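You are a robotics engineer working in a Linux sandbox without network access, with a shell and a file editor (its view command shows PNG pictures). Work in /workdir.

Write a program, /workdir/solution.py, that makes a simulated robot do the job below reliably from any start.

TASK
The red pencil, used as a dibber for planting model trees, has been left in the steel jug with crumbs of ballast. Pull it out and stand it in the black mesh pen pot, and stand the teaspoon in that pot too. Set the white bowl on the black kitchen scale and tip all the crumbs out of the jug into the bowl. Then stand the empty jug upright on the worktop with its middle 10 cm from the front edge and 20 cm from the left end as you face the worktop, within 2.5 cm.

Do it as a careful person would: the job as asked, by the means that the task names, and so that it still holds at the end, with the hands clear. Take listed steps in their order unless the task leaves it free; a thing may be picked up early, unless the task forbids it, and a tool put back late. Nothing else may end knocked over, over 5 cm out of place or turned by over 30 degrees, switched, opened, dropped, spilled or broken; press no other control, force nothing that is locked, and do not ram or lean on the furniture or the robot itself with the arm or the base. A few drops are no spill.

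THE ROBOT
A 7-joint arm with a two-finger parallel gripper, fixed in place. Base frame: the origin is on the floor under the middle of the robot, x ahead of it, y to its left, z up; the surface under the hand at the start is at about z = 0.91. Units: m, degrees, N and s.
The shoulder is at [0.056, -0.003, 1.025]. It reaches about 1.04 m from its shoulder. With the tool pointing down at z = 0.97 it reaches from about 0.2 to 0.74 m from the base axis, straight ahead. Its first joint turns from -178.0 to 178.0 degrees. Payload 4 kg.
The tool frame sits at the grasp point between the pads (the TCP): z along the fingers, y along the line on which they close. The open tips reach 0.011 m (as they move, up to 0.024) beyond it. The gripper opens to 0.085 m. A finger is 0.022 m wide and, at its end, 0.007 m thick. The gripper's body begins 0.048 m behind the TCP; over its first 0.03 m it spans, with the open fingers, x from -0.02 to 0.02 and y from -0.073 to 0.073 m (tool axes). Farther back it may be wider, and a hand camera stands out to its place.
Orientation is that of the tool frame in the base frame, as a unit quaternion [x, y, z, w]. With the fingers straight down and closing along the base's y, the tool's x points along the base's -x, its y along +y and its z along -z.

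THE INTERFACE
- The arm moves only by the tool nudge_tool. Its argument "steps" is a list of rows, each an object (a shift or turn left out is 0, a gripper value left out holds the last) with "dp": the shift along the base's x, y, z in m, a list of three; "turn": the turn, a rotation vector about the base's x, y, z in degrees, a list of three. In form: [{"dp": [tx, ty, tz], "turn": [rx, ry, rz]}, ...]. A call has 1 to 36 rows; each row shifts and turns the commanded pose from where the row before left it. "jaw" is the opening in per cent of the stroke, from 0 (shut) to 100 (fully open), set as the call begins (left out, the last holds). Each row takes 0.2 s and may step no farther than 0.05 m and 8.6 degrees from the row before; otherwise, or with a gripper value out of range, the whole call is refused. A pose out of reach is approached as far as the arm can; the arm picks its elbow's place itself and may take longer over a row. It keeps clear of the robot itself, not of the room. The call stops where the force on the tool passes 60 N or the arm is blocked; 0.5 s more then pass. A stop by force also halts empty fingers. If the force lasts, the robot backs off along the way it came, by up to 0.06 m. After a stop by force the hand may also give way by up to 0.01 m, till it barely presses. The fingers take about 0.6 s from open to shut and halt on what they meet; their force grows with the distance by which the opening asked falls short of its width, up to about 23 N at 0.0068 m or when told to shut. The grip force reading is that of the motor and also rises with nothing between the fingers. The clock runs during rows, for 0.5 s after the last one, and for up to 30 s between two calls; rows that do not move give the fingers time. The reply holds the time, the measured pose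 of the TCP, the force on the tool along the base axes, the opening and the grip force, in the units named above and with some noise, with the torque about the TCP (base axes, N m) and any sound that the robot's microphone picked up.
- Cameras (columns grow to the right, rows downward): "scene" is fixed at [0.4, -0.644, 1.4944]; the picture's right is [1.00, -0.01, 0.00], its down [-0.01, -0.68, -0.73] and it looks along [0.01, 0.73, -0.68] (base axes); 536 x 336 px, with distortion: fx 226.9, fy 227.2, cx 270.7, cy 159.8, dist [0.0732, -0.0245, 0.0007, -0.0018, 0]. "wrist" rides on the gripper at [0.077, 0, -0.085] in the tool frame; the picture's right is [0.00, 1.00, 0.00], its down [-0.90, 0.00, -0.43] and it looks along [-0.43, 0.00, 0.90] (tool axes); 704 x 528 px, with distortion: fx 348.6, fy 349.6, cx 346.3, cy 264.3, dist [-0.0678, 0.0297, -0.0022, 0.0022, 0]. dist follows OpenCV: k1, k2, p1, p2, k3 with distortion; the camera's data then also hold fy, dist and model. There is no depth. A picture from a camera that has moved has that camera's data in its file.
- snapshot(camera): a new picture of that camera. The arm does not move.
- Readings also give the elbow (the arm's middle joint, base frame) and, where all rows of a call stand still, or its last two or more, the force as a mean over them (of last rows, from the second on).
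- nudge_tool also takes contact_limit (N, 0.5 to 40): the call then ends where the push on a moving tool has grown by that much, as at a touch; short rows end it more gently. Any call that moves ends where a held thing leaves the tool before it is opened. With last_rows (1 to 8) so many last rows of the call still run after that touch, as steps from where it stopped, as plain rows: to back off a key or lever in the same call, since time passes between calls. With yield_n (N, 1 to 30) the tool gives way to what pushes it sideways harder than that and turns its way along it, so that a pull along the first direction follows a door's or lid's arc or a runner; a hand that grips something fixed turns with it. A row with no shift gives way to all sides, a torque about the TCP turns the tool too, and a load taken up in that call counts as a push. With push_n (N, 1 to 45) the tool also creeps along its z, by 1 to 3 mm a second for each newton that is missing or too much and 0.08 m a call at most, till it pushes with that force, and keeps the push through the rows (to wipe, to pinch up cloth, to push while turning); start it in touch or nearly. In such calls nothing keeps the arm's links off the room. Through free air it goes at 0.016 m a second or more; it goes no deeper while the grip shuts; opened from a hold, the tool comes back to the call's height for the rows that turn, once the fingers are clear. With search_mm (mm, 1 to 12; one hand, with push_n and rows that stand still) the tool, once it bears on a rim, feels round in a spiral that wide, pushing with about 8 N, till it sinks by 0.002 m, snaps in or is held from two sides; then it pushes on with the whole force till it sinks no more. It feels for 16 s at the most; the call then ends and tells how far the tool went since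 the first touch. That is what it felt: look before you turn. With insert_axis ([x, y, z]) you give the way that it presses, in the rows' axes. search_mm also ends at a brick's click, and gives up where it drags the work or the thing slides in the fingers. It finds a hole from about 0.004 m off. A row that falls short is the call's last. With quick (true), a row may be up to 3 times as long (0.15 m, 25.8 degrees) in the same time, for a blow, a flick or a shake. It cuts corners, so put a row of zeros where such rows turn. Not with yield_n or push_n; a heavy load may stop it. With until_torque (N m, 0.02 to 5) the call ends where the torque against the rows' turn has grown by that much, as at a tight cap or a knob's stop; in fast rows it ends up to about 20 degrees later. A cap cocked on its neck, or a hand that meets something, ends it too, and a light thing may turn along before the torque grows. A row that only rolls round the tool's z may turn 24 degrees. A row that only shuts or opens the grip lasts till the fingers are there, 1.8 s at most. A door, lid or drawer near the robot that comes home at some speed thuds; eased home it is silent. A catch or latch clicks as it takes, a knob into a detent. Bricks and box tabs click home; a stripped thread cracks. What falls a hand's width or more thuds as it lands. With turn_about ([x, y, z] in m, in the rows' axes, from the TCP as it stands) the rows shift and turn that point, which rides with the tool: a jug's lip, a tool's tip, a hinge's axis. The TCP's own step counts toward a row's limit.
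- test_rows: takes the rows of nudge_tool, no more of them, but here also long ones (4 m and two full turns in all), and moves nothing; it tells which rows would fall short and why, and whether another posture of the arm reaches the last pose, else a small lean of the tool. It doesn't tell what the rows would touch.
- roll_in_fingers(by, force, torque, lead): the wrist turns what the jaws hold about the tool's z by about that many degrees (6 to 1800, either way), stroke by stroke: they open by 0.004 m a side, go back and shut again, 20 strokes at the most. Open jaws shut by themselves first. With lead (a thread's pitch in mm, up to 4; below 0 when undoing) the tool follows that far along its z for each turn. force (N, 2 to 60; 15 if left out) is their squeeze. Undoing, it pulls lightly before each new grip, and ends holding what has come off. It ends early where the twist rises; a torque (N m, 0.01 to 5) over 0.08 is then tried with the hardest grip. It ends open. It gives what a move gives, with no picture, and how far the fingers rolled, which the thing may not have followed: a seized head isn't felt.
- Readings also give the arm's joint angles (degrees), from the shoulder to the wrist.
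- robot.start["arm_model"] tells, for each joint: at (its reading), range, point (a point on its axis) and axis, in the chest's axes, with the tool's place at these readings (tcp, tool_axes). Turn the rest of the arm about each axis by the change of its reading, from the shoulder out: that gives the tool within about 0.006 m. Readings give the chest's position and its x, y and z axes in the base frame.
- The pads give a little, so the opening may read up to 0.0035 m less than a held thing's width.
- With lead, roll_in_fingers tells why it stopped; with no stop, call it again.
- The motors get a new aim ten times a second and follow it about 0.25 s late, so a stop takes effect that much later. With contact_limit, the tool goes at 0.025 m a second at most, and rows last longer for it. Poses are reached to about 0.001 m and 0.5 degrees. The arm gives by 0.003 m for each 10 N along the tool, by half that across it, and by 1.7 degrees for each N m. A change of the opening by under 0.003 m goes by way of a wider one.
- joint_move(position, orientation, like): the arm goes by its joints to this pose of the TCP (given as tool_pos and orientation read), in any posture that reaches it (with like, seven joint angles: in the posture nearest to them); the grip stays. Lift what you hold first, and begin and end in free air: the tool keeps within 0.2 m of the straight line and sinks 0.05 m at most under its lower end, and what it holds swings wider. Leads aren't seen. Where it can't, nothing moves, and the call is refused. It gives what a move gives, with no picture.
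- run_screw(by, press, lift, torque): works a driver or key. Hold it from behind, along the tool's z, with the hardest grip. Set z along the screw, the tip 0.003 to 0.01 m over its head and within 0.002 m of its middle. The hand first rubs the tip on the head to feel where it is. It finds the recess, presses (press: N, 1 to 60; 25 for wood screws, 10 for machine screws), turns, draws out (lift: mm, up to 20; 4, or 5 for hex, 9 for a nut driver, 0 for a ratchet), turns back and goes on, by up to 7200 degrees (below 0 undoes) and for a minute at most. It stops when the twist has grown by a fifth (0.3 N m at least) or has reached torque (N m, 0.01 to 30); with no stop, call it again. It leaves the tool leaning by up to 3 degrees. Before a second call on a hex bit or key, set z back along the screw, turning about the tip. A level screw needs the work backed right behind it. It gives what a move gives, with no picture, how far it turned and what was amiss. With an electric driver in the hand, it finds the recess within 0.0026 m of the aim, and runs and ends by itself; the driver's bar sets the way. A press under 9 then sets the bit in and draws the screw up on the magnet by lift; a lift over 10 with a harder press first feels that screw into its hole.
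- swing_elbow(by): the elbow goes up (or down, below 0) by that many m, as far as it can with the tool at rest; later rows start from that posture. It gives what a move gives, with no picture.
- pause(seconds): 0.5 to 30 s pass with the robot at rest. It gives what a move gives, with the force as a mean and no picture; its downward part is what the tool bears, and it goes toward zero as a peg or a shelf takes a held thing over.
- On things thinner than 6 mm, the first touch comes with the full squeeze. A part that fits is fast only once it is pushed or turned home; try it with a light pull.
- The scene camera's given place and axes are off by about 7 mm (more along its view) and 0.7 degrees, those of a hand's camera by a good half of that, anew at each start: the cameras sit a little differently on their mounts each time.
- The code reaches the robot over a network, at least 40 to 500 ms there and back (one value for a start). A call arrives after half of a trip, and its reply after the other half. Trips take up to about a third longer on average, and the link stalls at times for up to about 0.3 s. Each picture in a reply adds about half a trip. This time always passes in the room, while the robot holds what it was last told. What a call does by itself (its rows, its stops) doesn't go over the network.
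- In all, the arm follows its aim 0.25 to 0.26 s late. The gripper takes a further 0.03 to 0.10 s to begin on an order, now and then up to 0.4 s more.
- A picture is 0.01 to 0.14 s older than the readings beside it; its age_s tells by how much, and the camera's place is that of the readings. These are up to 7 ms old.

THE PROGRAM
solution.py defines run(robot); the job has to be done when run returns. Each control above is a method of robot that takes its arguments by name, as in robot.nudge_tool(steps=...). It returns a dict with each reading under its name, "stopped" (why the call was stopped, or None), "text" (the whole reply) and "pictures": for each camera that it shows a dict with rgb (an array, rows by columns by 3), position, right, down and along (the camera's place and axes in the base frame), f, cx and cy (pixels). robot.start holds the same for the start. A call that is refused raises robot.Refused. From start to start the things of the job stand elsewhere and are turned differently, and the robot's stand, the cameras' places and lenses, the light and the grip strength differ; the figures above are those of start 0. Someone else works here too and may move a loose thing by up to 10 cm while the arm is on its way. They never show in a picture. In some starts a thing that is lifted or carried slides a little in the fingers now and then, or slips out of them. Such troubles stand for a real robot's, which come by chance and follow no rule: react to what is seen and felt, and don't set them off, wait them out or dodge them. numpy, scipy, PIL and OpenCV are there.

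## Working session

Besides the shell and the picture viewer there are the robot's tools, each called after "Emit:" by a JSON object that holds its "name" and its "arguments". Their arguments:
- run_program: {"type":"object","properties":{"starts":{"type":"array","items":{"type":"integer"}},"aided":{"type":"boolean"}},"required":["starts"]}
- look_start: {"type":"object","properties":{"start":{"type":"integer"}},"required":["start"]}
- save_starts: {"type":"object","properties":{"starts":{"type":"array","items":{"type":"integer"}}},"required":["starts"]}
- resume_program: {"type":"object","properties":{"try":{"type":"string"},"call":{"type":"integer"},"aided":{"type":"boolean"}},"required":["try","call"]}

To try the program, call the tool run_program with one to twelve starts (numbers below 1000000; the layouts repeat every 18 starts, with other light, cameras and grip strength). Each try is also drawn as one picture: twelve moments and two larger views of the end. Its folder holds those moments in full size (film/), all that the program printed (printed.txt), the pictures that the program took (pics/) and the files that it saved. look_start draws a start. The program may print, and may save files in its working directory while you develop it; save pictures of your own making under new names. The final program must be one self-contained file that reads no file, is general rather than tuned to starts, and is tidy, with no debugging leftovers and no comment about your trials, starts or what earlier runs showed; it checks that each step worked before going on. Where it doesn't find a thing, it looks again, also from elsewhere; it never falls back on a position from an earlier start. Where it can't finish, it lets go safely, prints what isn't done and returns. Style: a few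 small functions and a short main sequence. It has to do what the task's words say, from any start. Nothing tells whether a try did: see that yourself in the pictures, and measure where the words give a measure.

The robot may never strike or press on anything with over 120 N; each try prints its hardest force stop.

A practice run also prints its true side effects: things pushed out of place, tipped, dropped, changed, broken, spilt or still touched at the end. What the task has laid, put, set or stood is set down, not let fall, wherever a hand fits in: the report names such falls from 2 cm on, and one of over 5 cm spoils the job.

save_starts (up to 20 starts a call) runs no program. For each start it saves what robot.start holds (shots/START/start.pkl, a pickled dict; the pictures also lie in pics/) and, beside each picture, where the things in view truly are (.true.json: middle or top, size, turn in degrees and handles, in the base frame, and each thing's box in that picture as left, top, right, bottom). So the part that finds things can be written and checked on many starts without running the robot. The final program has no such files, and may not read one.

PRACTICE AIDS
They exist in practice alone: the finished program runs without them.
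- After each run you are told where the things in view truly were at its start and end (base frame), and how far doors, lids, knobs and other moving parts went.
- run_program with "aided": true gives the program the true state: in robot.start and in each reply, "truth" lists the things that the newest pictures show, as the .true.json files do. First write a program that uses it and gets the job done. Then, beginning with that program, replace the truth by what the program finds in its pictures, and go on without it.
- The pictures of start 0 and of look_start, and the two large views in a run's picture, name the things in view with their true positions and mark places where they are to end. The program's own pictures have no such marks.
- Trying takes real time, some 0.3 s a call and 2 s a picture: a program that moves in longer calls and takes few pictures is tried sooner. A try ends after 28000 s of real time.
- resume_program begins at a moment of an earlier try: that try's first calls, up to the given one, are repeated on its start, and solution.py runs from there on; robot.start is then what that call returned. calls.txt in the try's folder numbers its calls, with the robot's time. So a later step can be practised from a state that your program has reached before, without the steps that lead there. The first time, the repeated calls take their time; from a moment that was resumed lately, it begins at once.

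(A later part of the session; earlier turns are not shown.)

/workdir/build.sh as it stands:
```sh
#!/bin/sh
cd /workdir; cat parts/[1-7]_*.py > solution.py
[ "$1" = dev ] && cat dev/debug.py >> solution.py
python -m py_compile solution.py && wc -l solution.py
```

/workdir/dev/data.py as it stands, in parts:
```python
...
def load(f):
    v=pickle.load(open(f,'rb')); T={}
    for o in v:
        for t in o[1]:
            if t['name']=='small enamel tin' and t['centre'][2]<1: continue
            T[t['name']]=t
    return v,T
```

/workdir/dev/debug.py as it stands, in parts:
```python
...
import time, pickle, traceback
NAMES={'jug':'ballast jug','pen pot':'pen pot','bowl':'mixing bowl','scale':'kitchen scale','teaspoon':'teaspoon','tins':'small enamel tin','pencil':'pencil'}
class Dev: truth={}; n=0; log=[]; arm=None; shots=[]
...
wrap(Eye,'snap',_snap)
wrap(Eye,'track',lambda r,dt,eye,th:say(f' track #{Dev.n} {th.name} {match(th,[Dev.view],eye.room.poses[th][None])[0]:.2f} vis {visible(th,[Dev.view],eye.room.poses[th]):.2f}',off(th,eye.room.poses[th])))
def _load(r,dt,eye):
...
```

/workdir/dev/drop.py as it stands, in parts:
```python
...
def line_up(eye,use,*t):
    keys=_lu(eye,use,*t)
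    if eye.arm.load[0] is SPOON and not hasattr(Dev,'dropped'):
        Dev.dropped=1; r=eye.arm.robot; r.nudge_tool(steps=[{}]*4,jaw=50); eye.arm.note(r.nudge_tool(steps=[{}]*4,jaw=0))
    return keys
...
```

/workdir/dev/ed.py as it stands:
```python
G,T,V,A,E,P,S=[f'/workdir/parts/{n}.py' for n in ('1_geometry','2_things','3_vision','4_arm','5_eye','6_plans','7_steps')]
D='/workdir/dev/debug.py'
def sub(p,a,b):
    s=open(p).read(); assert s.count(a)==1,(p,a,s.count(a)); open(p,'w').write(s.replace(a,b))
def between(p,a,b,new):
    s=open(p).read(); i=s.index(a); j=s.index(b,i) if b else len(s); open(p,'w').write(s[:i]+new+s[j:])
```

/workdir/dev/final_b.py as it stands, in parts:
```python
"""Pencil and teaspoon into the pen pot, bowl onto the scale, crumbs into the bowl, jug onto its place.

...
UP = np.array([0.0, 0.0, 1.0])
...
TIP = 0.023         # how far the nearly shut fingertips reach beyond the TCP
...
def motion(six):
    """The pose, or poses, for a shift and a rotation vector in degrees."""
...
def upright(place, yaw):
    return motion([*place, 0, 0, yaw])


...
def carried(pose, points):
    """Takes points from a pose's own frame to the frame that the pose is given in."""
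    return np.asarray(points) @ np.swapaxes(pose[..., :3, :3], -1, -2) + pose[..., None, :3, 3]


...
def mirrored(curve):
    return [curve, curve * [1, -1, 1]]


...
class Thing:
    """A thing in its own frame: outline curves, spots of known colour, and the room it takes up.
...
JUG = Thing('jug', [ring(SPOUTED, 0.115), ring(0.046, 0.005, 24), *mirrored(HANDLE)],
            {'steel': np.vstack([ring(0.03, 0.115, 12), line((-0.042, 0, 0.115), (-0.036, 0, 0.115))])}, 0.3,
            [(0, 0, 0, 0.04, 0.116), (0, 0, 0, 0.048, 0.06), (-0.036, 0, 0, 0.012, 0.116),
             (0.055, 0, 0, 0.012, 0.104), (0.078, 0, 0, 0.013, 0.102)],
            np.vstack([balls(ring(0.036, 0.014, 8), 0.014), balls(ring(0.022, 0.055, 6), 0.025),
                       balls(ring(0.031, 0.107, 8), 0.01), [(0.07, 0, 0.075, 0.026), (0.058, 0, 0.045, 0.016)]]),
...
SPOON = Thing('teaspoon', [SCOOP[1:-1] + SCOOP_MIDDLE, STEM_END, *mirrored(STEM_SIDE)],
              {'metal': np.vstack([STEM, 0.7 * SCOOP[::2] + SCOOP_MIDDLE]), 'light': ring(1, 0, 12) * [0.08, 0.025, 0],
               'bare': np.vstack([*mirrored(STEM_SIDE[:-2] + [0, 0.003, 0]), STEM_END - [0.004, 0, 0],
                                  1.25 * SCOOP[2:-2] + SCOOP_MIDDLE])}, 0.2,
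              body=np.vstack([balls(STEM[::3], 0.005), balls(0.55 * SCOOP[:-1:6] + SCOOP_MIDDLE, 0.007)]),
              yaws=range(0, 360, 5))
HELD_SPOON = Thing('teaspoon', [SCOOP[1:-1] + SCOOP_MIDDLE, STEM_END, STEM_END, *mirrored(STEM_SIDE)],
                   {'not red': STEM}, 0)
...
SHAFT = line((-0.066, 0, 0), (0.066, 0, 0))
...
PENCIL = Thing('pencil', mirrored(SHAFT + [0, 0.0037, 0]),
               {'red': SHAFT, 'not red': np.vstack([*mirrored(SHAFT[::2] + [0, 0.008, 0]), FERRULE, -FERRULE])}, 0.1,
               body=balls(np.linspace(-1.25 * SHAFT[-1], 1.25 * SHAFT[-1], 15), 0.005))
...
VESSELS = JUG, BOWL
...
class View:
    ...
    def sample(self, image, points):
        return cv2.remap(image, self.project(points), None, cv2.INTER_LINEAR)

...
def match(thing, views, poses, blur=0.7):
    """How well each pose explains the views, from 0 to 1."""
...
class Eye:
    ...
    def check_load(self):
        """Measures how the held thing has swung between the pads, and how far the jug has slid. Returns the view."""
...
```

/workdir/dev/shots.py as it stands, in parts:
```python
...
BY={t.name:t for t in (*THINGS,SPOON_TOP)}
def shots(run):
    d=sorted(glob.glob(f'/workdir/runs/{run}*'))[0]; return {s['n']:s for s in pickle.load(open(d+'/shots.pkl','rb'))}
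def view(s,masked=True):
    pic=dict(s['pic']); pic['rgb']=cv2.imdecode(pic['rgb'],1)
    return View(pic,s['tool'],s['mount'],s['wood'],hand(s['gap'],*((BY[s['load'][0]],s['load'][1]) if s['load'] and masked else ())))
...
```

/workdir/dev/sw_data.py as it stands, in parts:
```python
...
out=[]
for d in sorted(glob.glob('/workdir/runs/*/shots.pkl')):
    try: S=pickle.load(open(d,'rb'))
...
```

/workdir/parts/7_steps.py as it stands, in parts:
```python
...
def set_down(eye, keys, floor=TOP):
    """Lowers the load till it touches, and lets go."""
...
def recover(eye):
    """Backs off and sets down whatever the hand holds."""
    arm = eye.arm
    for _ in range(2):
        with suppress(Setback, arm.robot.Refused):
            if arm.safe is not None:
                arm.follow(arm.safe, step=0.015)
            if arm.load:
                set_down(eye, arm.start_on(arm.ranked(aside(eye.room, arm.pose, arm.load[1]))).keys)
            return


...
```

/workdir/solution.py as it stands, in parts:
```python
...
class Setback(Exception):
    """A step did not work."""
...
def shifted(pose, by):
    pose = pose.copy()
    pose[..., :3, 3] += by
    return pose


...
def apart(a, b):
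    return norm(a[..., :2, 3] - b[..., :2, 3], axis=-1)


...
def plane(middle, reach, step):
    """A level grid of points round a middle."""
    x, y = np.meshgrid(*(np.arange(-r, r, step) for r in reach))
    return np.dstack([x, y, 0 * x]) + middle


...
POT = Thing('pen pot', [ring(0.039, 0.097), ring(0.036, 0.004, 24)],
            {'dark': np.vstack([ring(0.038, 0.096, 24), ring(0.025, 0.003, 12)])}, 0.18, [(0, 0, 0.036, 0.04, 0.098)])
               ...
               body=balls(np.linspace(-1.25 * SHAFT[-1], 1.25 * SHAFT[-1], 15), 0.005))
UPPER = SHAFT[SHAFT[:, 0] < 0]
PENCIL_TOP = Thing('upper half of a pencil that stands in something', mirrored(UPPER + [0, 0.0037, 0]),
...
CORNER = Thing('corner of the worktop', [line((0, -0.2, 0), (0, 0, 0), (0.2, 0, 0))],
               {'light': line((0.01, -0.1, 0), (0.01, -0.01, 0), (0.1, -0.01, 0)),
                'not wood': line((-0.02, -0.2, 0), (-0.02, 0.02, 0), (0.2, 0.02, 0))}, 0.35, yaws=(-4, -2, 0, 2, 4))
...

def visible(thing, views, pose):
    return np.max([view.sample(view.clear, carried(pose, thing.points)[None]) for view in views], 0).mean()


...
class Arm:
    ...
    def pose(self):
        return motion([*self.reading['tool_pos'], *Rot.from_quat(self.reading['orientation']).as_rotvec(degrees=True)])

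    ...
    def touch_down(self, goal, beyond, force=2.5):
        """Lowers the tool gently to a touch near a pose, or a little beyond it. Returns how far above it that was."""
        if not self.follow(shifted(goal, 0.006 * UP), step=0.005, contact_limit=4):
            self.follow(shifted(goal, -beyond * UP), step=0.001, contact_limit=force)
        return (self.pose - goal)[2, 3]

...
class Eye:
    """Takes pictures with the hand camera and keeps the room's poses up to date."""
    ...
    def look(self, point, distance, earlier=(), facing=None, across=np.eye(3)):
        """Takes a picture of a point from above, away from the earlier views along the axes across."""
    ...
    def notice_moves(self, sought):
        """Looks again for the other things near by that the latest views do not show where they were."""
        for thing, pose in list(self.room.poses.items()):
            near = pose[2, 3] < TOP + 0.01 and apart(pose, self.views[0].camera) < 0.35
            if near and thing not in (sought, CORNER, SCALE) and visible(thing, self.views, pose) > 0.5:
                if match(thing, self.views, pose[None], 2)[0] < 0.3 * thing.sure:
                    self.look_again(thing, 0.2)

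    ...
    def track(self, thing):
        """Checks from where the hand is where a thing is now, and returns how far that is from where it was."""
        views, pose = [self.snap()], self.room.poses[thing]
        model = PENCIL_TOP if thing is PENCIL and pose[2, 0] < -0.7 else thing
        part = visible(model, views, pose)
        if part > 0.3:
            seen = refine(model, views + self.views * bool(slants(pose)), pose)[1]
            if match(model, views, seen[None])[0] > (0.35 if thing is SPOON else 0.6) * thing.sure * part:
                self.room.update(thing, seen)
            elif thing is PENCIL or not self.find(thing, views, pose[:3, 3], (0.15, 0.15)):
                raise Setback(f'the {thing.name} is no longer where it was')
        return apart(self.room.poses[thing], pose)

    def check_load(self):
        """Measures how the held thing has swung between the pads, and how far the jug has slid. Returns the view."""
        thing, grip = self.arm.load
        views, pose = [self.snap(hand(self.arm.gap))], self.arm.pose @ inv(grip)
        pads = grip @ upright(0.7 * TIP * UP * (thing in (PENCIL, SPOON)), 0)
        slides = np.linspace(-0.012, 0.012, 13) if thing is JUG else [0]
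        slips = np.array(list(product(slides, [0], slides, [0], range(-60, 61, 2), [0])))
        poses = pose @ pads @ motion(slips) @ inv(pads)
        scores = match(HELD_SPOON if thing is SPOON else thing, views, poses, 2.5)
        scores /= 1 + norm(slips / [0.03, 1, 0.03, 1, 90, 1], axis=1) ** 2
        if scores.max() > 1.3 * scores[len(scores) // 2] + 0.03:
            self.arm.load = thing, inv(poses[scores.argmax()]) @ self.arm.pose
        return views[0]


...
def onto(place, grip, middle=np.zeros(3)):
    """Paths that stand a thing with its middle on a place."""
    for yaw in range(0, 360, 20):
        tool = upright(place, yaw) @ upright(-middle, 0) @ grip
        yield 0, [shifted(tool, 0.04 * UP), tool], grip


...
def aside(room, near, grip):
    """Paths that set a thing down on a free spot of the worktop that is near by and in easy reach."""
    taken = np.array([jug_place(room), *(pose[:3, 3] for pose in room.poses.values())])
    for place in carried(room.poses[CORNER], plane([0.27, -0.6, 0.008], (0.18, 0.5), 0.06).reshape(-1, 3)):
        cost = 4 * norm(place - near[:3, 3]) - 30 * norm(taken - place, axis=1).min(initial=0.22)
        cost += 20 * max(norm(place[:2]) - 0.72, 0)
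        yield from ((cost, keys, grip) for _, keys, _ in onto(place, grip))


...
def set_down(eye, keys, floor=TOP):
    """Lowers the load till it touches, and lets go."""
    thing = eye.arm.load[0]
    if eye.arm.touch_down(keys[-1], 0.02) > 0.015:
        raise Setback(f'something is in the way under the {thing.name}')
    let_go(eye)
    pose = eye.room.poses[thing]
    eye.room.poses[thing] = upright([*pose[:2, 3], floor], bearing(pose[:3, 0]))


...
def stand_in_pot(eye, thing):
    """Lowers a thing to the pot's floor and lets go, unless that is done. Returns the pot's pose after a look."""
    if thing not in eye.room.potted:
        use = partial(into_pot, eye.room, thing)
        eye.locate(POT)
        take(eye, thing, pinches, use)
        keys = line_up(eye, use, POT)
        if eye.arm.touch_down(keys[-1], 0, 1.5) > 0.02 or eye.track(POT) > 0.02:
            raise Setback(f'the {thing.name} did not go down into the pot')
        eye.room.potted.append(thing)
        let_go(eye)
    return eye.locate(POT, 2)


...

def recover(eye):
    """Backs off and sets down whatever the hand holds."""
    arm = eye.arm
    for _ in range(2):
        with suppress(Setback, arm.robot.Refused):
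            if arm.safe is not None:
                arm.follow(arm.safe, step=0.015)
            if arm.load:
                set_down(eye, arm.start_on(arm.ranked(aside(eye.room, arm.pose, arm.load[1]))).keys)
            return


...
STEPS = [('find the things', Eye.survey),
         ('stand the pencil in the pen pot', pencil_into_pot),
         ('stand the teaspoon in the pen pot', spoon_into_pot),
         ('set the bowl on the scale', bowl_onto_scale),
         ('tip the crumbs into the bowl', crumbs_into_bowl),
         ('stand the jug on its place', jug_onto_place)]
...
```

```bash
cd /workdir/dev && cat > sw_all.py <<'E'
import sys,pickle,glob,re
from shots import *
NAMES={'jug':'ballast jug','bowl':'mixing bowl','teaspoon':'teaspoon','pencil':'pencil'}
MID={'jug':[0.021,0,0.058],'bowl':[0,0,0.034],'teaspoon':[0,0,0.007],'pencil':[0,0,0]}
HP=Thing('pencil', mirrored(SHAFT + [0, 0.0034, 0]),PENCIL.spots,0.1)
for d in sorted(glob.glob('/workdir/runs/*/shots.pkl')):
    run=d.split('/')[-2]
    if run<'032': continue
    loads={int(m) for m in re.findall(r' load #(\d+)',open(d.replace('shots.pkl','log.txt')).read())}
    for s in pickle.load(open(d,'rb')):
        if s['n'] not in loads or not s['load'] or NAMES[s['load'][0]] not in s['truth']: continue
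        thing,grip=BY[s['load'][0]],s['load'][1]; v=view(s,False); pose=s['tool']@inv(grip)
        pads = grip @ upright(0.7 * TIP * UP * (thing in (PENCIL, SPOON)), 0)
        slides = np.linspace(-0.012, 0.012, 13) if thing is JUG else [0]
        slips = np.array(list(product(slides, [0], slides, [0], range(-60, 61, 2), [0])))
        poses = pose @ pads @ motion(slips) @ inv(pads); prior=1 + norm(slips / [0.03, 1, 0.03, 1, 90, 1], axis=1) ** 2
        c=np.array(s['truth'][NAMES[thing.name]]['centre']); err=norm(carried(poses,[MID[thing.name]])[:,0]-c,axis=1)*1e3
        res=[]; k=len(poses)//2
        for new in (0,1):
            m={SPOON:HELD_SPOON,PENCIL:HP if new else PENCIL}.get(thing,thing)
            sc=match(m,[v],poses,2.5)/prior
            if new: sc/=v.sample(v.clear,carried(poses,m.points)).mean(1)+0.3
            res.append(sc.argmax() if sc.max()>1.3*sc[k]+0.03 else k)
        if res!=[k,k]: print(run,s['n'],thing.name,f'nominal err {err[k]:.0f} best {slips[err.argmin(),4]:.0f}', *(f'| {slips[i,4]:.0f} {slips[i,[0,2]]*1e3} err {err[i]:.0f}' for i in res))
E
time OMP_NUM_THREADS=1 python sw_all.py
```

```text
032_start15 194 jug nominal err 4 best -20 | 0 [-4.  0.] err 2 | 0 [-4.  0.] err 2
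032_start3 187 jug nominal err 8 best 4 | 16 [-4. -2.] err 2 | 16 [-4. -2.] err 2
032_start8 55 jug nominal err 4 best -10 | 0 [-4.  2.] err 3 | 2 [-4.  0.] err 2
032_start8 245 jug nominal err 8 best 0 | -8 [-2.  2.] err 15 | -8 [-2.  2.] err 15
032_start8 296 jug nominal err 2 best 6 | 0 [0. 0.] err 2 | 0 [-2.  0.] err 1
032_start8 300 jug nominal err 6 best 4 | 2 [-6.  2.] err 4 | 2 [-6.  2.] err 4
035_start2 136 teaspoon nominal err 9 best -6 | -8 [0. 0.] err 8 | -8 [0. 0.] err 8
035_start2 225 jug nominal err 6 best 2 | 0 [-4. -2.] err 2 | 0 [-4. -2.] err 2
035_start2 248 jug nominal err 8 best -20 | 0 [-6.  0.] err 3 | 0 [-6.  0.] err 3
035_start2 277 jug nominal err 3 best 8 | 2 [0. 2.] err 1 | 2 [0. 2.] err 1
035_start8 178 bowl nominal err 3 best 0 | 0 [0. 0.] err 3 | -4 [0. 0.] err 4
036_start37 216 jug nominal err 6 best -10 | 0 [-4. -2.] err 2 | 0 [-4. -2.] err 2
036_start37 220 jug nominal err 7 best 8 | -2 [-6.  2.] err 2 | -2 [-6.  2.] err 2
036_start41 189 jug nominal err 2 best 14 | 2 [2. 0.] err 2 | 2 [2. 0.] err 2
036_start43 243 jug nominal err 7 best 4 | -4 [-6.  4.] err 6 | 0 [-4. -4.] err 2
036_start45 176 jug nominal err 7 best 20 | 8 [-8.  6.] err 7 | 8 [-6.  4.] err 5
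036_start45 233 jug nominal err 4 best 8 | 0 [-2.  0.] err 4 | 2 [-2. -4.] err 2
036_start45 237 jug nominal err 5 best -16 | 0 [0. 0.] err 5 | 0 [-2. -4.] err 3
037_start38 144 bowl nominal err 2 best -2 | -4 [0. 0.] err 3 | -4 [0. 0.] err 3
037_start39 232 jug nominal err 5 best 10 | 2 [-4.  0.] err 4 | -2 [-2. -2.] err 1
037_start39 254 jug nominal err 4 best -8 | 4 [-4.  2.] err 2 | 4 [-4.  2.] err 2
037_start39 258 jug nominal err 4 best -2 | 2 [-4.  2.] err 3 | 2 [-4.  2.] err 3
037_start46 173 jug nominal err 3 best 18 | 8 [-2.  4.] err 9 | 2 [0. 2.] err 2
037_start49 268 jug nominal err 4 best 2 | 2 [-2.  4.] err 3 | 0 [0. 0.] err 4
037_start53 180 jug nominal err 5 best -14 | 10 [-8.  4.] err 11 | 0 [-4.  0.] err 1
039_start100 193 jug nominal err 9 best 24 | 6 [-6.  4.] err 2 | 2 [-4.  2.] err 4
039_start100 197 jug nominal err 4 best 2 | 0 [-4.  0.] err 3 | 0 [-4.  0.] err 3
039_start118 174 jug nominal err 5 best 20 | 2 [2. 4.] err 2 | 2 [2. 4.] err 2
039_start82 210 jug nominal err 10 best 24 | 6 [-8.  2.] err 0 | 6 [-8.  2.] err 0
040_start0 112 pencil nominal err 15 best -12 | -30 [0. 0.] err 21 | 0 [0. 0.] err 15
real	1m31.567s
user	1m29.156s
sys	0m7.096s
```

```bash
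cd /workdir/dev && cat > e10.py <<'E'
from ed import *
sub(V,'''def visible(thing, views, pose):
    return np.max([view.sample(view.clear, carried(pose, thing.points)[None]) for view in views], 0).mean()
''','''def visible(thing, views, poses):
    return np.max([view.sample(view.clear, carried(poses, thing.points)) for view in views], 0).mean(1)
''')
sub(E,"visible(thing, self.views, pose) > 0.5:","visible(thing, self.views, pose[None])[0] > 0.5:")
sub(E,"part = visible(model, views, pose)\n","part = visible(model, views, pose[None])[0]\n")
sub(E,'''        scores = match(HELD_SPOON if thing is SPOON else thing, views, poses, 2.5)
''','''        model = {SPOON: HELD_SPOON, PENCIL: HELD_PENCIL}.get(thing, thing)
        scores = match(model, views, poses, 2.5) / (visible(model, views, poses) + 0.3)
''')
sub(T,"UPPER = SHAFT[","HELD_PENCIL = Thing('pencil, held by its flats', mirrored(SHAFT + [0, 0.0034, 0]), PENCIL.spots, 0)\nUPPER = SHAFT[")
sub(P,'''    for place in carried(room.poses[CORNER], plane([0.27, -0.6, 0.008], (0.18, 0.5), 0.06).reshape(-1, 3)):
        cost = 4 * norm(place - near[:3, 3]) - 30 * norm(taken - place, axis=1).min(initial=0.22)
        cost += 20 * max(norm(place[:2]) - 0.72, 0)
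        yield from ((cost, keys, grip) for _, keys, _ in onto(place, grip))
''','''    places = carried(room.poses[CORNER], plane([0.27, -0.6, 0], (0.18, 0.5), 0.06).reshape(-1, 3))
    for place, height in product(places, (0.008, 0.04)):
        cost = 4 * norm(place - near[:3, 3]) - 30 * norm(taken - place, axis=1).min(initial=0.22)
        cost += 20 * max(norm(place[:2]) - 0.72, 0) + 200 * height
        yield from ((cost, keys, grip) for _, keys, _ in onto(place + height * UP, grip))
''')
sub(S,"eye.arm.touch_down(keys[-1], 0.02) > 0.015","eye.arm.touch_down(keys[-1], 0.05) > 0.015")
sub(S,'''        keys = line_up(eye, use, POT)
        if eye.arm.touch_down(keys[-1], 0, 1.5) > 0.02 or eye.track(POT) > 0.02:
            raise Setback(f'the {thing.name} did not go down into the pot')
''','''        down, pushed = line_up(eye, use, POT)[-1], 0
        for key in (shifted(down, 0.05 * UP), down):
            short = eye.arm.touch_down(key, 0, 1.5)
            pushed += eye.track(POT)
            if short > 0.02 or pushed > 0.015:
                raise Setback(f'the {thing.name} did not go down into the pot')
''')
sub(S,'''    """Backs off and sets down whatever the hand holds."""
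    arm = eye.arm
    for _ in range(2):
''','''    """Backs off and sets down whatever the hand holds."""
    arm = eye.arm
    for _ in range(4):
''')
sub(S,'''            recover(eye)
    return False
''','''            recover(eye)
            if eye.arm.load:
                break
    return False
''')
sub(D,"visible(th,[Dev.view],eye.room.poses[th]):.2f","visible(th,[Dev.view],eye.room.poses[th][None])[0]:.2f")
E
python e10.py && cd .. && ./build.sh && sed -n '/^def stand_in_pot/,/^def pencil_into_pot/p' solution.py && cat dev/drop.py
```

```text
1133 solution.py
def stand_in_pot(eye, thing):
    """Lowers a thing to the pot's floor and lets go, unless that is done. Returns the pot's pose after a look."""
    if thing not in eye.room.potted:
        use = partial(into_pot, eye.room, thing)
        eye.locate(POT)
        take(eye, thing, pinches, use)
        down, pushed = line_up(eye, use, POT)[-1], 0
        for key in (shifted(down, 0.05 * UP), down):
            short = eye.arm.touch_down(key, 0, 1.5)
            pushed += eye.track(POT)
            if short > 0.02 or pushed > 0.015:
                raise Setback(f'the {thing.name} did not go down into the pot')
        eye.room.potted.append(thing)
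        let_go(eye)
    return eye.locate(POT, 2)


def pencil_into_pot(eye):

_lu=line_up
def line_up(eye,use,*t):
    keys=_lu(eye,use,*t)
    if eye.arm.load[0] is SPOON and not hasattr(Dev,'dropped'):
        Dev.dropped=1; r=eye.arm.robot; r.nudge_tool(steps=[{}]*4,jaw=50); eye.arm.note(r.nudge_tool(steps=[{}]*4,jaw=0))
    return keys
del STEPS[4:]
```

```bash
cd /workdir && cat > dev/false.py <<'E'

_cl=Eye.check_load
def _bad(eye):
    thing,grip=eye.arm.load
    if thing is PENCIL and not hasattr(Dev,'done'):
        if not hasattr(Dev,'bad'):
            Dev.bad=1; pads=grip@upright(0.7*TIP*UP,0); eye.arm.load=thing,inv(pads@motion([0,0,0,0,-20,0])@inv(pads))@grip
        return
    return _cl(eye)
Eye.check_load=_bad
_rc=recover
def recover(eye):
    if hasattr(Dev,'bad'): Dev.done=1
    _rc(eye)
del STEPS[3:]
E
./build.sh dev && cat dev/false.py >> solution.py
```

```text
1194 solution.py
```

Emit:
{"name": "run_program", "arguments": {"starts": [9,12,10,5], "aided": true}}

```text
start 9: the program ran to its end; ended at 239 s after 121 calls; force stops 0; side effects: none; picture: runs/046_start9/film.png
truly, at the start (base frame, m): pencil middle [0.575, 0.29, 1.033], turned -102.0 degrees; pen pot middle [0.428, 0.16, 0.959], turned -23.0 degrees; teaspoon middle [0.479, -0.604, 0.917], turned 24.0 degrees; mixing bowl middle [0.426, -0.198, 0.944], turned -13.0 degrees; kitchen scale pan top [0.566, 0.0, 0.928], turned -90.0 degrees; ballast jug middle [0.587, 0.229, 0.968], turned -40.0 degrees; hobby cupboard worktop top [0.638, -0.55, 0.91], turned -90.0 degrees; kitchen scale tare button middle [0.462, -0.055, 0.929], slid to -0.0 (shut 0.0, open 0.002); kitchen scale middle [0.548, 0.0, 0.919], turned -90.0 degrees
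truly, at the end (base frame, m): pencil middle [0.432, 0.173, 0.985], turned -107.0 degrees; pen pot middle [0.428, 0.159, 0.959], turned -23.0 degrees; teaspoon middle [0.434, 0.132, 0.981], turned 54.0 degrees; mixing bowl middle [0.426, -0.198, 0.944], turned -13.0 degrees; kitchen scale pan top [0.566, 0.0, 0.928], turned -90.0 degrees; ballast jug middle [0.587, 0.229, 0.968], turned -40.0 degrees; kitchen scale tare button middle [0.462, -0.055, 0.929], slid to -0.0 (shut 0.0, open 0.002); kitchen scale middle [0.548, 0.0, 0.919], turned -90.0 degrees; small enamel tin middle [0.57, 0.398, 1.018], turned -180.0 degrees
truly, parts that move: kitchen scale tare button slides from 0 (shut) to 2 (open) mm: -0 at the start, -0 to -0 on the way, -0 at the end
All done.
calls 121 real 306s cpu 58s

start 12: the program ran to its end; ended at 155 s after 68 calls; force stops 0; side effects: pencil is still touched; picture: runs/046_start12/film.png
truly, at the start (base frame, m): pencil middle [0.572, 0.34, 1.051], turned -91.0 degrees; pen pot middle [0.37, 0.028, 0.959], turned -106.0 degrees; mixing bowl middle [0.493, -0.427, 0.944], turned -89.0 degrees; kitchen scale pan top [0.566, 0.0, 0.928], turned -90.0 degrees; ballast jug middle [0.623, 0.258, 0.968], turned -40.0 degrees; kitchen scale tare button middle [0.462, -0.055, 0.929], slid to -0.0 (shut 0.0, open 0.002); kitchen scale middle [0.548, 0.0, 0.919], turned -90.0 degrees; small enamel tin middle [0.57, 0.398, 1.018], turned 180.0 degrees
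truly, at the end (base frame, m): pencil middle [0.417, -0.189, 0.953], turned -120.0 degrees; pen pot middle [0.371, 0.02, 0.959], turned -114.0 degrees; mixing bowl middle [0.493, -0.427, 0.944], turned -89.0 degrees; kitchen scale pan top [0.566, 0.0, 0.928], turned -90.0 degrees; ballast jug middle [0.623, 0.258, 0.968], turned -40.0 degrees; kitchen scale tare button middle [0.462, -0.055, 0.929], slid to -0.0 (shut 0.0, open 0.002); kitchen scale middle [0.548, 0.0, 0.919], turned -90.0 degrees; tumbler middle [0.648, -0.5, 0.956], turned 180.0 degrees; spares box middle [0.818, -0.1, 0.94], turned -90.0 degrees; lid middle [0.818, -0.1, 0.969], turned -90.0 degrees
truly, parts that move: kitchen scale tare button slides from 0 (shut) to 2 (open) mm: -0 at the start, -0 to -0 on the way, -0 at the end; top left hobby cupboard drawer slides from 0 (shut) to 475 (open) mm: 0 at the start, 0 to 0 on the way, 0 at the end; second left hobby cupboard drawer slides from 0 (shut) to 475 (open) mm: 0 at the start, 0 to 0 on the way, 0 at the end
Setback: the pen pot is no longer where it was.
Not done: stand the pencil in the pen pot; stand the teaspoon in the pen pot
calls 68 real 211s cpu 45s

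start 10: the program ran to its end; ended at 342 s after 174 calls; force stops 0; side effects: none; picture: runs/046_start10/film.png
truly, at the start (base frame, m): pencil middle [0.634, 0.271, 0.986], turned -79.0 degrees; pen pot middle [0.444, 0.172, 0.959], turned 35.0 degrees; teaspoon middle [0.409, -0.248, 0.917], turned -100.0 degrees; mixing bowl middle [0.565, -0.197, 0.944], turned -158.0 degrees; kitchen scale pan top [0.616, 0.0, 0.928], turned -90.0 degrees; ballast jug middle [0.653, 0.253, 0.968], turned -40.0 degrees; kitchen scale tare button middle [0.512, -0.055, 0.929], slid to -0.0 (shut 0.0, open 0.002)
truly, at the end (base frame, m): pencil middle [0.456, 0.225, 0.985], turned -103.0 degrees; pen pot middle [0.45, 0.211, 0.959], turned 39.0 degrees; teaspoon middle [0.44, 0.235, 0.981], turned -120.0 degrees; mixing bowl middle [0.565, -0.197, 0.944], turned -158.0 degrees; kitchen scale pan top [0.616, 0.0, 0.928], turned -90.0 degrees; ballast jug middle [0.653, 0.253, 0.968], turned -40.0 degrees; small enamel tin middle [0.62, 0.398, 1.018], turned 180.0 degrees; small enamel tin middle [0.62, 0.398, 0.946], turned 180.0 degrees; kitchen scale middle [0.598, 0.0, 0.919], turned -90.0 degrees; kitchen scale tare button middle [0.512, -0.055, 0.929], slid to -0.0 (shut 0.0, open 0.002)
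truly, parts that move: kitchen scale tare button slides from 0 (shut) to 2 (open) mm: -0 at the start, -0 to -0 on the way, -0 at the end
Setback: the pencil did not go down into the pot.
All done.
calls 174 real 427s cpu 78s

start 5: the program ran to its end; ended at 414 s after 172 calls; force stops 0; side effects: none; picture: runs/046_start5/film.png
truly, at the start (base frame, m): pencil middle [0.667, 0.299, 0.914], turned -131.0 degrees; pen pot middle [0.421, 0.126, 0.959], turned -57.0 degrees; teaspoon middle [0.51, -0.638, 0.917], turned 60.0 degrees; mixing bowl middle [0.607, -0.317, 0.944], turned -165.0 degrees; kitchen scale pan top [0.616, -0.05, 0.928], turned -90.0 degrees; ballast jug middle [0.723, 0.148, 0.968], turned -40.0 degrees; hobby cupboard worktop top [0.688, -0.6, 0.91], turned -90.0 degrees; kitchen scale tare button middle [0.512, -0.105, 0.929], slid to -0.0 (shut 0.0, open 0.002); kitchen scale middle [0.598, -0.05, 0.919], turned -90.0 degrees
truly, at the end (base frame, m): pencil middle [0.464, 0.09, 0.986], turned -26.0 degrees; pen pot middle [0.451, 0.1, 0.959], turned -56.0 degrees; teaspoon middle [0.466, 0.126, 0.983], turned 40.0 degrees; mixing bowl middle [0.607, -0.317, 0.944], turned -165.0 degrees; kitchen scale pan top [0.616, -0.05, 0.928], turned -90.0 degrees; ballast jug middle [0.723, 0.148, 0.968], turned -40.0 degrees; small enamel tin middle [0.62, 0.348, 1.018], turned -180.0 degrees; kitchen scale tare button middle [0.512, -0.105, 0.929], slid to -0.0 (shut 0.0, open 0.002); small enamel tin middle [0.62, 0.348, 0.946], turned -180.0 degrees; kitchen scale middle [0.598, -0.05, 0.919], turned -90.0 degrees
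truly, parts that move: kitchen scale tare button slides from 0 (shut) to 2 (open) mm: -0 at the start, -0 to -0 on the way, -0 at the end; top left hobby cupboard drawer slides from 0 (shut) to 475 (open) mm: 0 at the start, 0 to 0 on the way, 0 at the end; second left hobby cupboard drawer slides from 0 (shut) to 475 (open) mm: 0 at the start, 0 to 0 on the way, 0 at the end
Setback: the pencil did not go down into the pot.
All done.
calls 172 real 475s cpu 74s
```

```bash
cd /workdir && for s in 12 10 5; do echo == $s; grep -v '^ search\|^mount' runs/046_start$s/log.txt | sed -n '6,42p' | cut -c1-170; done
```

```text
== 12
 go #20 t39 n7 c-1.0 [464 -440 1208] -70/28 [-40 22 1.9 56 13 77 -51]
 in jug 0.51 [598 302 995] err[26 -38 -56] yaw -42/-91 slope 60 tilt 60/20 z[1.023, 1.079]
 go #24 t71 n15 c-1.4 [338 65 1179] -44/16 [28 -8.4 -0.7 92 15 92 -73]
 go #27 t76 n10 c-1.0 [482 316 1212] 14/30 [44 11 -1.8 71 16 73 -49]
 go #31 t83 n10 c-0.1 [519 337 1228] 0/16 [41 33 -2.2 30 12 106 -38]
 in jug 0.47 [577 292 996] err[4.9 -48 -55] yaw 62/-91 slope 70 tilt 70/20 z[1.023, 1.079]
 go #36 t99 n6 c3.2 [561 271 1174] 74/53 [3.5 18 -1.1 84 -54 67 105]
 jaw #37 0.022 -> 22.2
 track #40 pencil 0.17 vis 0.46 err[-1.0 -6.0 -1.5] yaw -91/-91 slope 16 tilt 16/20 z[1.023, 1.079]
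 track #43 pencil 0.42 vis 0.83 err[-1.0 -5.3 0.5] yaw -91/-91 slope 15 tilt 15/20 z[1.023, 1.079]
 jaw #45 0 -> 6.6
 go #48 t120 n114 c2.6 [373 10 1170] -80/21 [16 0.7 -5.7 87 21 97 80]
  held #50 pencil gap 6.3 err[1.6 -11 2.1] yaw -80/-80 slope 76 tilt 76/64 z[1.047, 1.195]
 track #50 pen pot 0.28 vis 0.86 err[1.2 0.4 0.0] yaw 0/-106 slope 0 tilt 0/0 z[0.91, 1.008]
 touch #53 -0.3 [0.1 1.0 1.4] [16 1.3 -6.0 100 20 84 75]
  held #55 pencil gap 6.3 err[3.0 -19 -7.3] yaw -79/-80 slope 76 tilt 76/51 z[1.001, 1.109]
SETBACK 55 the pen pot is no longer where it was
 go #58 t138 n14 c-2.8 [393 -230 970] 60/55 [-66 38 -1.2 93 -42 88 142]
   stop 59 nudge_tool stopped in row 5: touch F [-0.7 0.0 0.3]
 touch #59 26.7 [-0.7 0.0 0.3] [-66 39 -1.3 94 -41 87 143]
SETBACK 59 something is in the way under the pencil
 go #61 t143 n7 c-4.1 [394 -231 970] 60/55 [-66 38 -1.4 93 -41 88 142]
   stop 62 nudge_tool stopped in row 5: touch F [0.1 -1.1 0.4]
 touch #62 25.1 [0.1 -1.1 0.4] [-66 39 -1.6 94 -41 86 143]
SETBACK 62 something is in the way under the pencil
 go #64 t148 n7 c-4.1 [394 -231 970] 60/55 [-66 38 -1.7 93 -41 88 142]
   stop 65 nudge_tool stopped in row 6: touch F [0.2 0.2 -0.3]
 touch #65 23.0 [0.2 0.2 -0.3] [-67 40 -1.8 94 -41 86 143]
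SETBACK 65 something is in the way under the pencil
 go #67 t153 n7 c-4.1 [394 -230 970] 60/55 [-67 38 -1.9 94 -41 88 142]
   stop 68 nudge_tool stopped in row 6: touch F [0.0 0.3 0.2]
 touch #68 21.0 [0.0 0.3 0.2] [-67 40 -2.1 94 -41 86 143]
SETBACK 68 something is in the way under the pencil
== 10
 go #22 t44 n12 c-1.0 [465 -439 1208] -70/28 [-40 22 1.7 56 13 78 -52]
 in jug 0.64 [636 271 986] err[2.1 -0.4 0.2] yaw -59/-79 slope 61 tilt 61/56 z[0.913, 1.06]
 go #26 t78 n12 c-1.4 [390 172 1176] 0/15 [25 -1.3 -8.7 86 8.3 83 -34]
 go #30 t85 n6 c-1.4 [583 270 1155] -0/15 [31 30 -0.6 48 8.0 90 -30]
 go #34 t92 n8 c-0.4 [510 242 1109] 13/44 [41 2.0 2.9 109 33 32 -66]
 in jug 0.61 [633 267 985] err[-0.8 -3.5 -1.2] yaw -81/-79 slope 55 tilt 55/56 z[0.913, 1.06]
 go #37 t102 n6 c3.1 [617 293 1183] 55/24 [21 31 0.1 44 -13 84 -118]
 jaw #38 0.022 -> 22.1
 track #41 pencil 0.21 vis 0.87 err[-0.3 -5.7 -5.0] yaw -81/-79 slope 55 tilt 55/56 z[0.913, 1.06]
 track #44 pencil 0.21 vis 1.00 err[-0.3 -5.4 -4.2] yaw -80/-79 slope 55 tilt 55/56 z[0.913, 1.06]
 jaw #46 0 -> 7.8
 go #49 t121 n87 c2.7 [450 200 1209] 80/21 [13 10 -1.1 69 -19 92 -116]
  held #51 pencil gap 7.8 err[3.1 17 -14] yaw -100/-99 slope 76 tilt 76/61 z[1.062, 1.211]
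 track #51 pen pot 0.22 vis 0.67 err[-0.3 -0.5 0.0] yaw 0/35 slope 0 tilt 0/0 z[0.91, 1.008]
 touch #54 -0.3 [-1.0 0.0 0.5] [12 9.2 -1.3 84 -20 78 -111]
  held #56 pencil gap 7.8 err[2.7 19 -14] yaw -99/-99 slope 76 tilt 76/61 z[0.987, 1.136]
 track #56 pen pot 0.28 vis 0.91 err[-0.3 -1.1 0.0] yaw 0/35 slope 0 tilt 0/0 z[0.91, 1.008]
 touch #58 0.1 [-0.5 -0.4 -0.5] [12 10 -1.5 92 -20 71 -108]
  held #60 pencil gap 7.8 err[2.9 19 -14] yaw -100/-100 slope 76 tilt 76/60 z[0.939, 1.087]
 track #60 pen pot 0.26 vis 0.82 err[-1.1 0.3 0.0] yaw 0/39 slope 0 tilt 0/0 z[0.91, 1.008]
SETBACK 60 the pencil did not go down into the pot
 go #63 t146 n30 c-0.9 [510 -418 970] -120/55 [-18 52 3.1 65 52 82 -117]
   stop 65 nudge_tool stopped in row 7: touch F [-0.5 -0.1 0.4]
 touch #65 2.8 [-0.5 -0.1 0.4] [-17 54 3.7 67 52 79 -120]
 jaw #66 0.0238 -> 23.7
 go #69 t161 n10 c-1.4 [395 211 1177] -1/15 [34 2.6 -5.5 82 10 84 -40]
 go #73 t170 n9 c-1.4 [469 -438 1079] -90/15 [-40 33 2.2 57 10 80 -49]
 go #77 t178 n8 c-0.5 [448 -392 1057] -74/33 [-31 16 4.0 95 28 46 -120]
 in jug 0.00 [667 245 1000] err[196 731 86] yaw 35/-120 slope 83 tilt 83/18 z[0.909, 0.919]
 go #81 t187 n6 c2.2 [509 -420 1059] -120/35 [-26 43 1.7 51 34 89 -95]
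 jaw #82 0.022 -> 21.3
 track #85 pencil 0.65 vis 1.00 err[-3.3 -5.8 0.0] yaw -120/-120 slope 0 tilt 0/18 z[0.909, 0.919]
 track #88 pencil 0.63 vis 1.00 err[-3.4 -5.1 0.0] yaw -120/-120 slope 0 tilt 0/18 z[0.909, 0.919]
   stop 90 nudge_tool stopped in row 10: touch F [0.0 0.2 0.8]
 touch #90 0.4 [0.0 0.2 0.8] [-26 47 3.7 65 34 72 -104]
 jaw #92 0 -> 7.0
 load #95 pencil 0.41 gap 6.8 grip [-68 0.0 22] 0/35 err[-3.7 -5.3 0.6] yaw -120/-120 slope 0 tilt 0/40 z[0.946, 0.959]
== 5
 go #23 t56 n7 c-1.0 [464 -441 1209] -70/28 [-40 22 1.6 55 13 78 -51]
 in jug 0.02 [700 130 999] err[33 -169 85] yaw 74/-131 slope 76 tilt 76/112 z[0.909, 0.919]
 go #27 t92 n12 c-1.4 [371 125 1172] -2/15 [26 -7.0 -2.6 92 7.5 82 -28]
 go #30 t99 n6 c-1.1 [628 260 1079] 44/15 [21 34 -1.0 55 -5.4 77 24]
 go #34 t107 n8 c-0.2 [563 307 1053] -9/35 [46 24 0.0 85 36 54 -13]
 in jug 0.09 [704 172 986] err[37 -127 72] yaw -116/-131 slope 55 tilt 55/112 z[0.909, 0.919]
 go #38 t120 n6 c2.5 [612 233 1059] 50/35 [12 21 -0.4 88 -29 45 54]
 jaw #39 0.022 -> 21.9
 track #42 pencil 0.60 vis 1.00 err[-2.0 -3.4 0.0] yaw -130/-131 slope 0 tilt 0/112 z[0.909, 0.919]
 track #45 pencil 0.58 vis 1.00 err[-2.4 -3.9 0.0] yaw -130/-131 slope 0 tilt 0/112 z[0.909, 0.919]
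   stop 47 nudge_tool stopped in row 10: touch F [-0.1 -0.3 0.9]
 touch #47 0.2 [-0.1 -0.3 0.9] [7.9 31 -7.9 98 -37 27 66]
 jaw #49 0 -> 6.5
 go #52 t151 n186 c3.0 [437 111 1198] -40/21 [30 4.5 -1.8 78 20 91 109]
  held #54 pencil gap 6.5 err[16 -14 -1.8] yaw -40/-40 slope 76 tilt 76/93 z[1.052, 1.199]
 track #54 pen pot 0.24 vis 0.83 err[0.9 1.6 0.0] yaw 0/-57 slope 0 tilt 0/0 z[0.91, 1.008]
 touch #57 -0.4 [0.1 -0.5 -0.1] [30 4.6 -2.3 92 21 78 105]
  held #59 pencil gap 6.3 err[19 -16 -4.2] yaw -39/-41 slope 76 tilt 76/94 z[0.98, 1.123]
 track #59 pen pot 0.26 vis 0.92 err[-1.4 2.1 0.0] yaw 0/-57 slope 0 tilt 0/0 z[0.91, 1.008]
 touch #61 0.8 [-0.2 0.3 0.1] [29 5.6 -2.6 99 21 70 101]
  held #63 pencil gap 6.3 err[21 -18 -6.1] yaw -41/-41 slope 76 tilt 76/95 z[0.937, 1.074]
 track #63 pen pot 0.22 vis 0.81 err[0.2 1.7 0.0] yaw 0/-56 slope 0 tilt 0/0 z[0.91, 1.008]
SETBACK 63 the pencil did not go down into the pot
 go #68 t187 n31 c-0.7 [399 -206 976] 20/55 [-72 20 -0.8 128 -69 61 143]
   stop 70 nudge_tool stopped in row 7: touch F [0.0 0.2 0.6]
 touch #70 1.9 [0.0 0.2 0.6] [-72 26 -1.0 130 -73 58 152]
 jaw #71 0.0223 -> 21.8
 go #74 t204 n15 c-1.4 [415 66 1171] 44/15 [-7.4 -2.1 -8.4 88 -11 83 44]
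 go #77 t210 n8 c-1.6 [416 -182 1074] -1/15 [-24 2.9 9.5 100 -9.7 64 37]
 go #81 t218 n8 c-0.5 [416 -130 1066] -50/25 [-11 -3.5 -4.4 112 21 54 42]
 in jug 0.00 [737 139 1000] err[264 320 86] yaw 35/-160 slope 83 tilt 83/108 z[0.909, 0.919]
 go #85 t229 n6 c2.4 [392 -213 1059] 20/35 [-56 4.8 3.5 110 -39 64 98]
 jaw #86 0.022 -> 21.8
 track #89 pencil 0.63 vis 1.00 err[-3.5 -1.6 0.0] yaw 21/-160 slope 0 tilt 0/108 z[0.909, 0.919]
 track #92 pencil 0.57 vis 0.98 err[-4.3 -1.6 0.0] yaw 21/-160 slope 0 tilt 0/108 z[0.909, 0.919]
   stop 94 nudge_tool stopped in row 10: touch F [0.1 0.4 -0.3]
 touch #94 0.5 [0.1 0.4 -0.3] [-58 17 -1.1 122 -51 45 116]
```

```bash
cd /workdir/dev && cat > e11.py <<'E'
from ed import *
sub(S,'''        for key in (shifted(down, 0.05 * UP), down):
            short = eye.arm.touch_down(key, 0, 1.5)
''','''        for height in (0.05, 0.025, 0):
            short = eye.arm.touch_down(shifted(down, height * UP), 0, 1.5)
''')
sub(S,"eye.arm.touch_down(keys[-1], 0.05) > 0.015:","eye.arm.touch_down(keys[-1], 0.05) > 0.015 and thing in VESSELS:")
sub(S,'''            if arm.load:
                set_down(''','''            if arm.load:
                eye.check_load()
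                set_down(''')
E
python e11.py && cd .. && sed -n '/^def stand_in_pot/,/^def pencil_into_pot/p' parts/7_steps.py; grep -h "^ touch" runs/03[5-7]_*/log.txt runs/04[35]*/log.txt | awk '{print $3}' | sort -n | tail -30 | tr '\n' ' '
```

```text
def stand_in_pot(eye, thing):
    """Lowers a thing to the pot's floor and lets go, unless that is done. Returns the pot's pose after a look."""
    if thing not in eye.room.potted:
        use = partial(into_pot, eye.room, thing)
        eye.locate(POT)
        take(eye, thing, pinches, use)
        down, pushed = line_up(eye, use, POT)[-1], 0
        for height in (0.05, 0.025, 0):
            short = eye.arm.touch_down(shifted(down, height * UP), 0, 1.5)
            pushed += eye.track(POT)
            if short > 0.02 or pushed > 0.015:
                raise Setback(f'the {thing.name} did not go down into the pot')
        eye.room.potted.append(thing)
        let_go(eye)
    return eye.locate(POT, 2)


def pencil_into_pot(eye):
0.8 0.8 0.9 1.0 1.0 1.2 1.4 1.6 1.7 1.7 1.7 1.9 2.4 3.2 3.4 3.5 3.5 3.6 3.9 3.9 4.0 4.2 4.4 4.4 4.8 5.3 5.6 6.0 6.8 8.0 
```

```bash
cd /workdir/dev && cat > e12.py <<'E'
from ed import *
sub(S,'''        down, pushed = line_up(eye, use, POT)[-1], 0
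''','''        down = line_up(eye, use, POT)[-1]
        pot = eye.room.poses[POT]
''')
sub(S,'''            pushed += eye.track(POT)
            if short > 0.02 or pushed > 0.015:
''','''            eye.track(POT)
            if short > 0.02 or apart(eye.room.poses[POT], pot) > 0.015:
''')
sub(S,'''    """Lowers a thing to the pot's floor and lets go, unless that is done. Returns the pot's pose after a look."""
''','''    """Lowers a thing into the pot in stages, watching that the pot stays put. Returns the pot's pose after a look."""
''')
E
python e12.py && cd .. && ./build.sh dev && cat dev/false.py >> solution.py
```

```text
1196 solution.py
```

Emit:
{"name": "run_program", "arguments": {"starts": [12,10,5], "aided": true}}

```text
start 12: the program ran to its end; ended at 437 s after 227 calls; force stops 0; side effects: none; picture: runs/047_start12/film.png
truly, at the start (base frame, m): pencil middle [0.572, 0.34, 1.051], turned -91.0 degrees; pen pot middle [0.37, 0.028, 0.959], turned -106.0 degrees; mixing bowl middle [0.493, -0.427, 0.944], turned -89.0 degrees; kitchen scale pan top [0.566, 0.0, 0.928], turned -90.0 degrees; ballast jug middle [0.623, 0.258, 0.968], turned -40.0 degrees; kitchen scale tare button middle [0.462, -0.055, 0.929], slid to -0.0 (shut 0.0, open 0.002); kitchen scale middle [0.548, 0.0, 0.919], turned -90.0 degrees; small enamel tin middle [0.57, 0.398, 1.018], turned 180.0 degrees
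truly, at the end (base frame, m): pencil middle [0.379, 0.009, 0.986], turned -73.0 degrees; pen pot middle [0.377, 0.025, 0.959], turned -93.0 degrees; teaspoon middle [0.387, 0.027, 0.974], turned -68.0 degrees; mixing bowl middle [0.493, -0.427, 0.944], turned -89.0 degrees; kitchen scale pan top [0.566, 0.0, 0.928], turned -90.0 degrees; ballast jug middle [0.623, 0.258, 0.968], turned -40.0 degrees; kitchen scale tare button middle [0.462, -0.055, 0.929], slid to -0.0 (shut 0.0, open 0.002); kitchen scale middle [0.548, 0.0, 0.919], turned -90.0 degrees; small enamel tin middle [0.57, 0.398, 1.018], turned -180.0 degrees
truly, parts that move: kitchen scale tare button slides from 0 (shut) to 2 (open) mm: -0 at the start, -0 to -0 on the way, -0 at the end; top left hobby cupboard drawer slides from 0 (shut) to 475 (open) mm: 0 at the start, 0 to 0 on the way, 0 at the end; second left hobby cupboard drawer slides from 0 (shut) to 475 (open) mm: 0 at the start, 0 to 0 on the way, 0 at the end; left hobby cupboard cupboard door turns from 0 (shut) to 94 (open) degrees: 0 at the start, 0 to 0 on the way, 0 at the end
Setback: the pen pot is no longer where it was.
Setback: the teaspoon did not go down into the pot.
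All done.
calls 227 real 564s cpu 98s

start 10: the program ran to its end; ended at 397 s after 207 calls; force stops 0; side effects: none; picture: runs/047_start10/film.png
truly, at the start (base frame, m): pencil middle [0.634, 0.271, 0.986], turned -79.0 degrees; pen pot middle [0.444, 0.172, 0.959], turned 35.0 degrees; teaspoon middle [0.409, -0.248, 0.917], turned -100.0 degrees; mixing bowl middle [0.565, -0.197, 0.944], turned -158.0 degrees; kitchen scale pan top [0.616, 0.0, 0.928], turned -90.0 degrees; ballast jug middle [0.653, 0.253, 0.968], turned -40.0 degrees; kitchen scale tare button middle [0.512, -0.055, 0.929], slid to -0.0 (shut 0.0, open 0.002)
truly, at the end (base frame, m): pencil middle [0.449, 0.209, 0.985], turned -93.0 degrees; pen pot middle [0.448, 0.194, 0.959], turned 36.0 degrees; teaspoon middle [0.473, 0.192, 0.981], turned 0.0 degrees; mixing bowl middle [0.565, -0.197, 0.944], turned -158.0 degrees; kitchen scale pan top [0.616, 0.0, 0.928], turned -90.0 degrees; ballast jug middle [0.653, 0.253, 0.968], turned -40.0 degrees; small enamel tin middle [0.62, 0.398, 1.018], turned 180.0 degrees; kitchen scale tare button middle [0.512, -0.055, 0.929], slid to -0.0 (shut 0.0, open 0.002); kitchen scale middle [0.598, 0.0, 0.919], turned -90.0 degrees; small enamel tin middle [0.62, 0.398, 0.946], turned 180.0 degrees
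truly, parts that move: kitchen scale tare button slides from 0 (shut) to 2 (open) mm: -0 at the start, -0 to -0 on the way, -0 at the end
Setback: the pencil did not go down into the pot.
Setback: the teaspoon slipped out of the fingers.
All done.
calls 207 real 533s cpu 93s

start 5: the program ran to its end; ended at 487 s after 209 calls; force stops 0; side effects: none; picture: runs/047_start5/film.png
truly, at the start (base frame, m): pencil middle [0.667, 0.299, 0.914], turned -131.0 degrees; pen pot middle [0.421, 0.126, 0.959], turned -57.0 degrees; teaspoon middle [0.51, -0.638, 0.917], turned 60.0 degrees; mixing bowl middle [0.607, -0.317, 0.944], turned -165.0 degrees; kitchen scale pan top [0.616, -0.05, 0.928], turned -90.0 degrees; ballast jug middle [0.723, 0.148, 0.968], turned -40.0 degrees; hobby cupboard worktop top [0.688, -0.6, 0.91], turned -90.0 degrees; kitchen scale tare button middle [0.512, -0.105, 0.929], slid to -0.0 (shut 0.0, open 0.002); kitchen scale middle [0.598, -0.05, 0.919], turned -90.0 degrees
truly, at the end (base frame, m): pencil middle [0.44, 0.096, 0.987], turned -48.0 degrees; pen pot middle [0.435, 0.114, 0.959], turned -56.0 degrees; teaspoon middle [0.439, 0.115, 0.973], turned 70.0 degrees; mixing bowl middle [0.607, -0.317, 0.944], turned -165.0 degrees; kitchen scale pan top [0.616, -0.05, 0.928], turned -90.0 degrees; ballast jug middle [0.723, 0.148, 0.968], turned -40.0 degrees; hobby cupboard worktop top [0.688, -0.6, 0.91], turned -90.0 degrees; small enamel tin middle [0.62, 0.348, 1.018], turned -180.0 degrees; kitchen scale tare button middle [0.512, -0.105, 0.929], slid to -0.0 (shut 0.0, open 0.002); small enamel tin middle [0.62, 0.348, 0.946], turned -180.0 degrees; kitchen scale middle [0.598, -0.05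, 0.919], turned -90.0 degrees
truly, parts that move: kitchen scale tare button slides from 0 (shut) to 2 (open) mm: -0 at the start, -0 to -0 on the way, -0 at the end; top left hobby cupboard drawer slides from 0 (shut) to 475 (open) mm: 0 at the start, 0 to 0 on the way, 0 at the end; second left hobby cupboard drawer slides from 0 (shut) to 475 (open) mm: 0 at the start, 0 to 0 on the way, 0 at the end
Setback: the pencil did not go down into the pot.
Setback: the pencil slipped out of the fingers.
All done.
calls 209 real 584s cpu 86s
```

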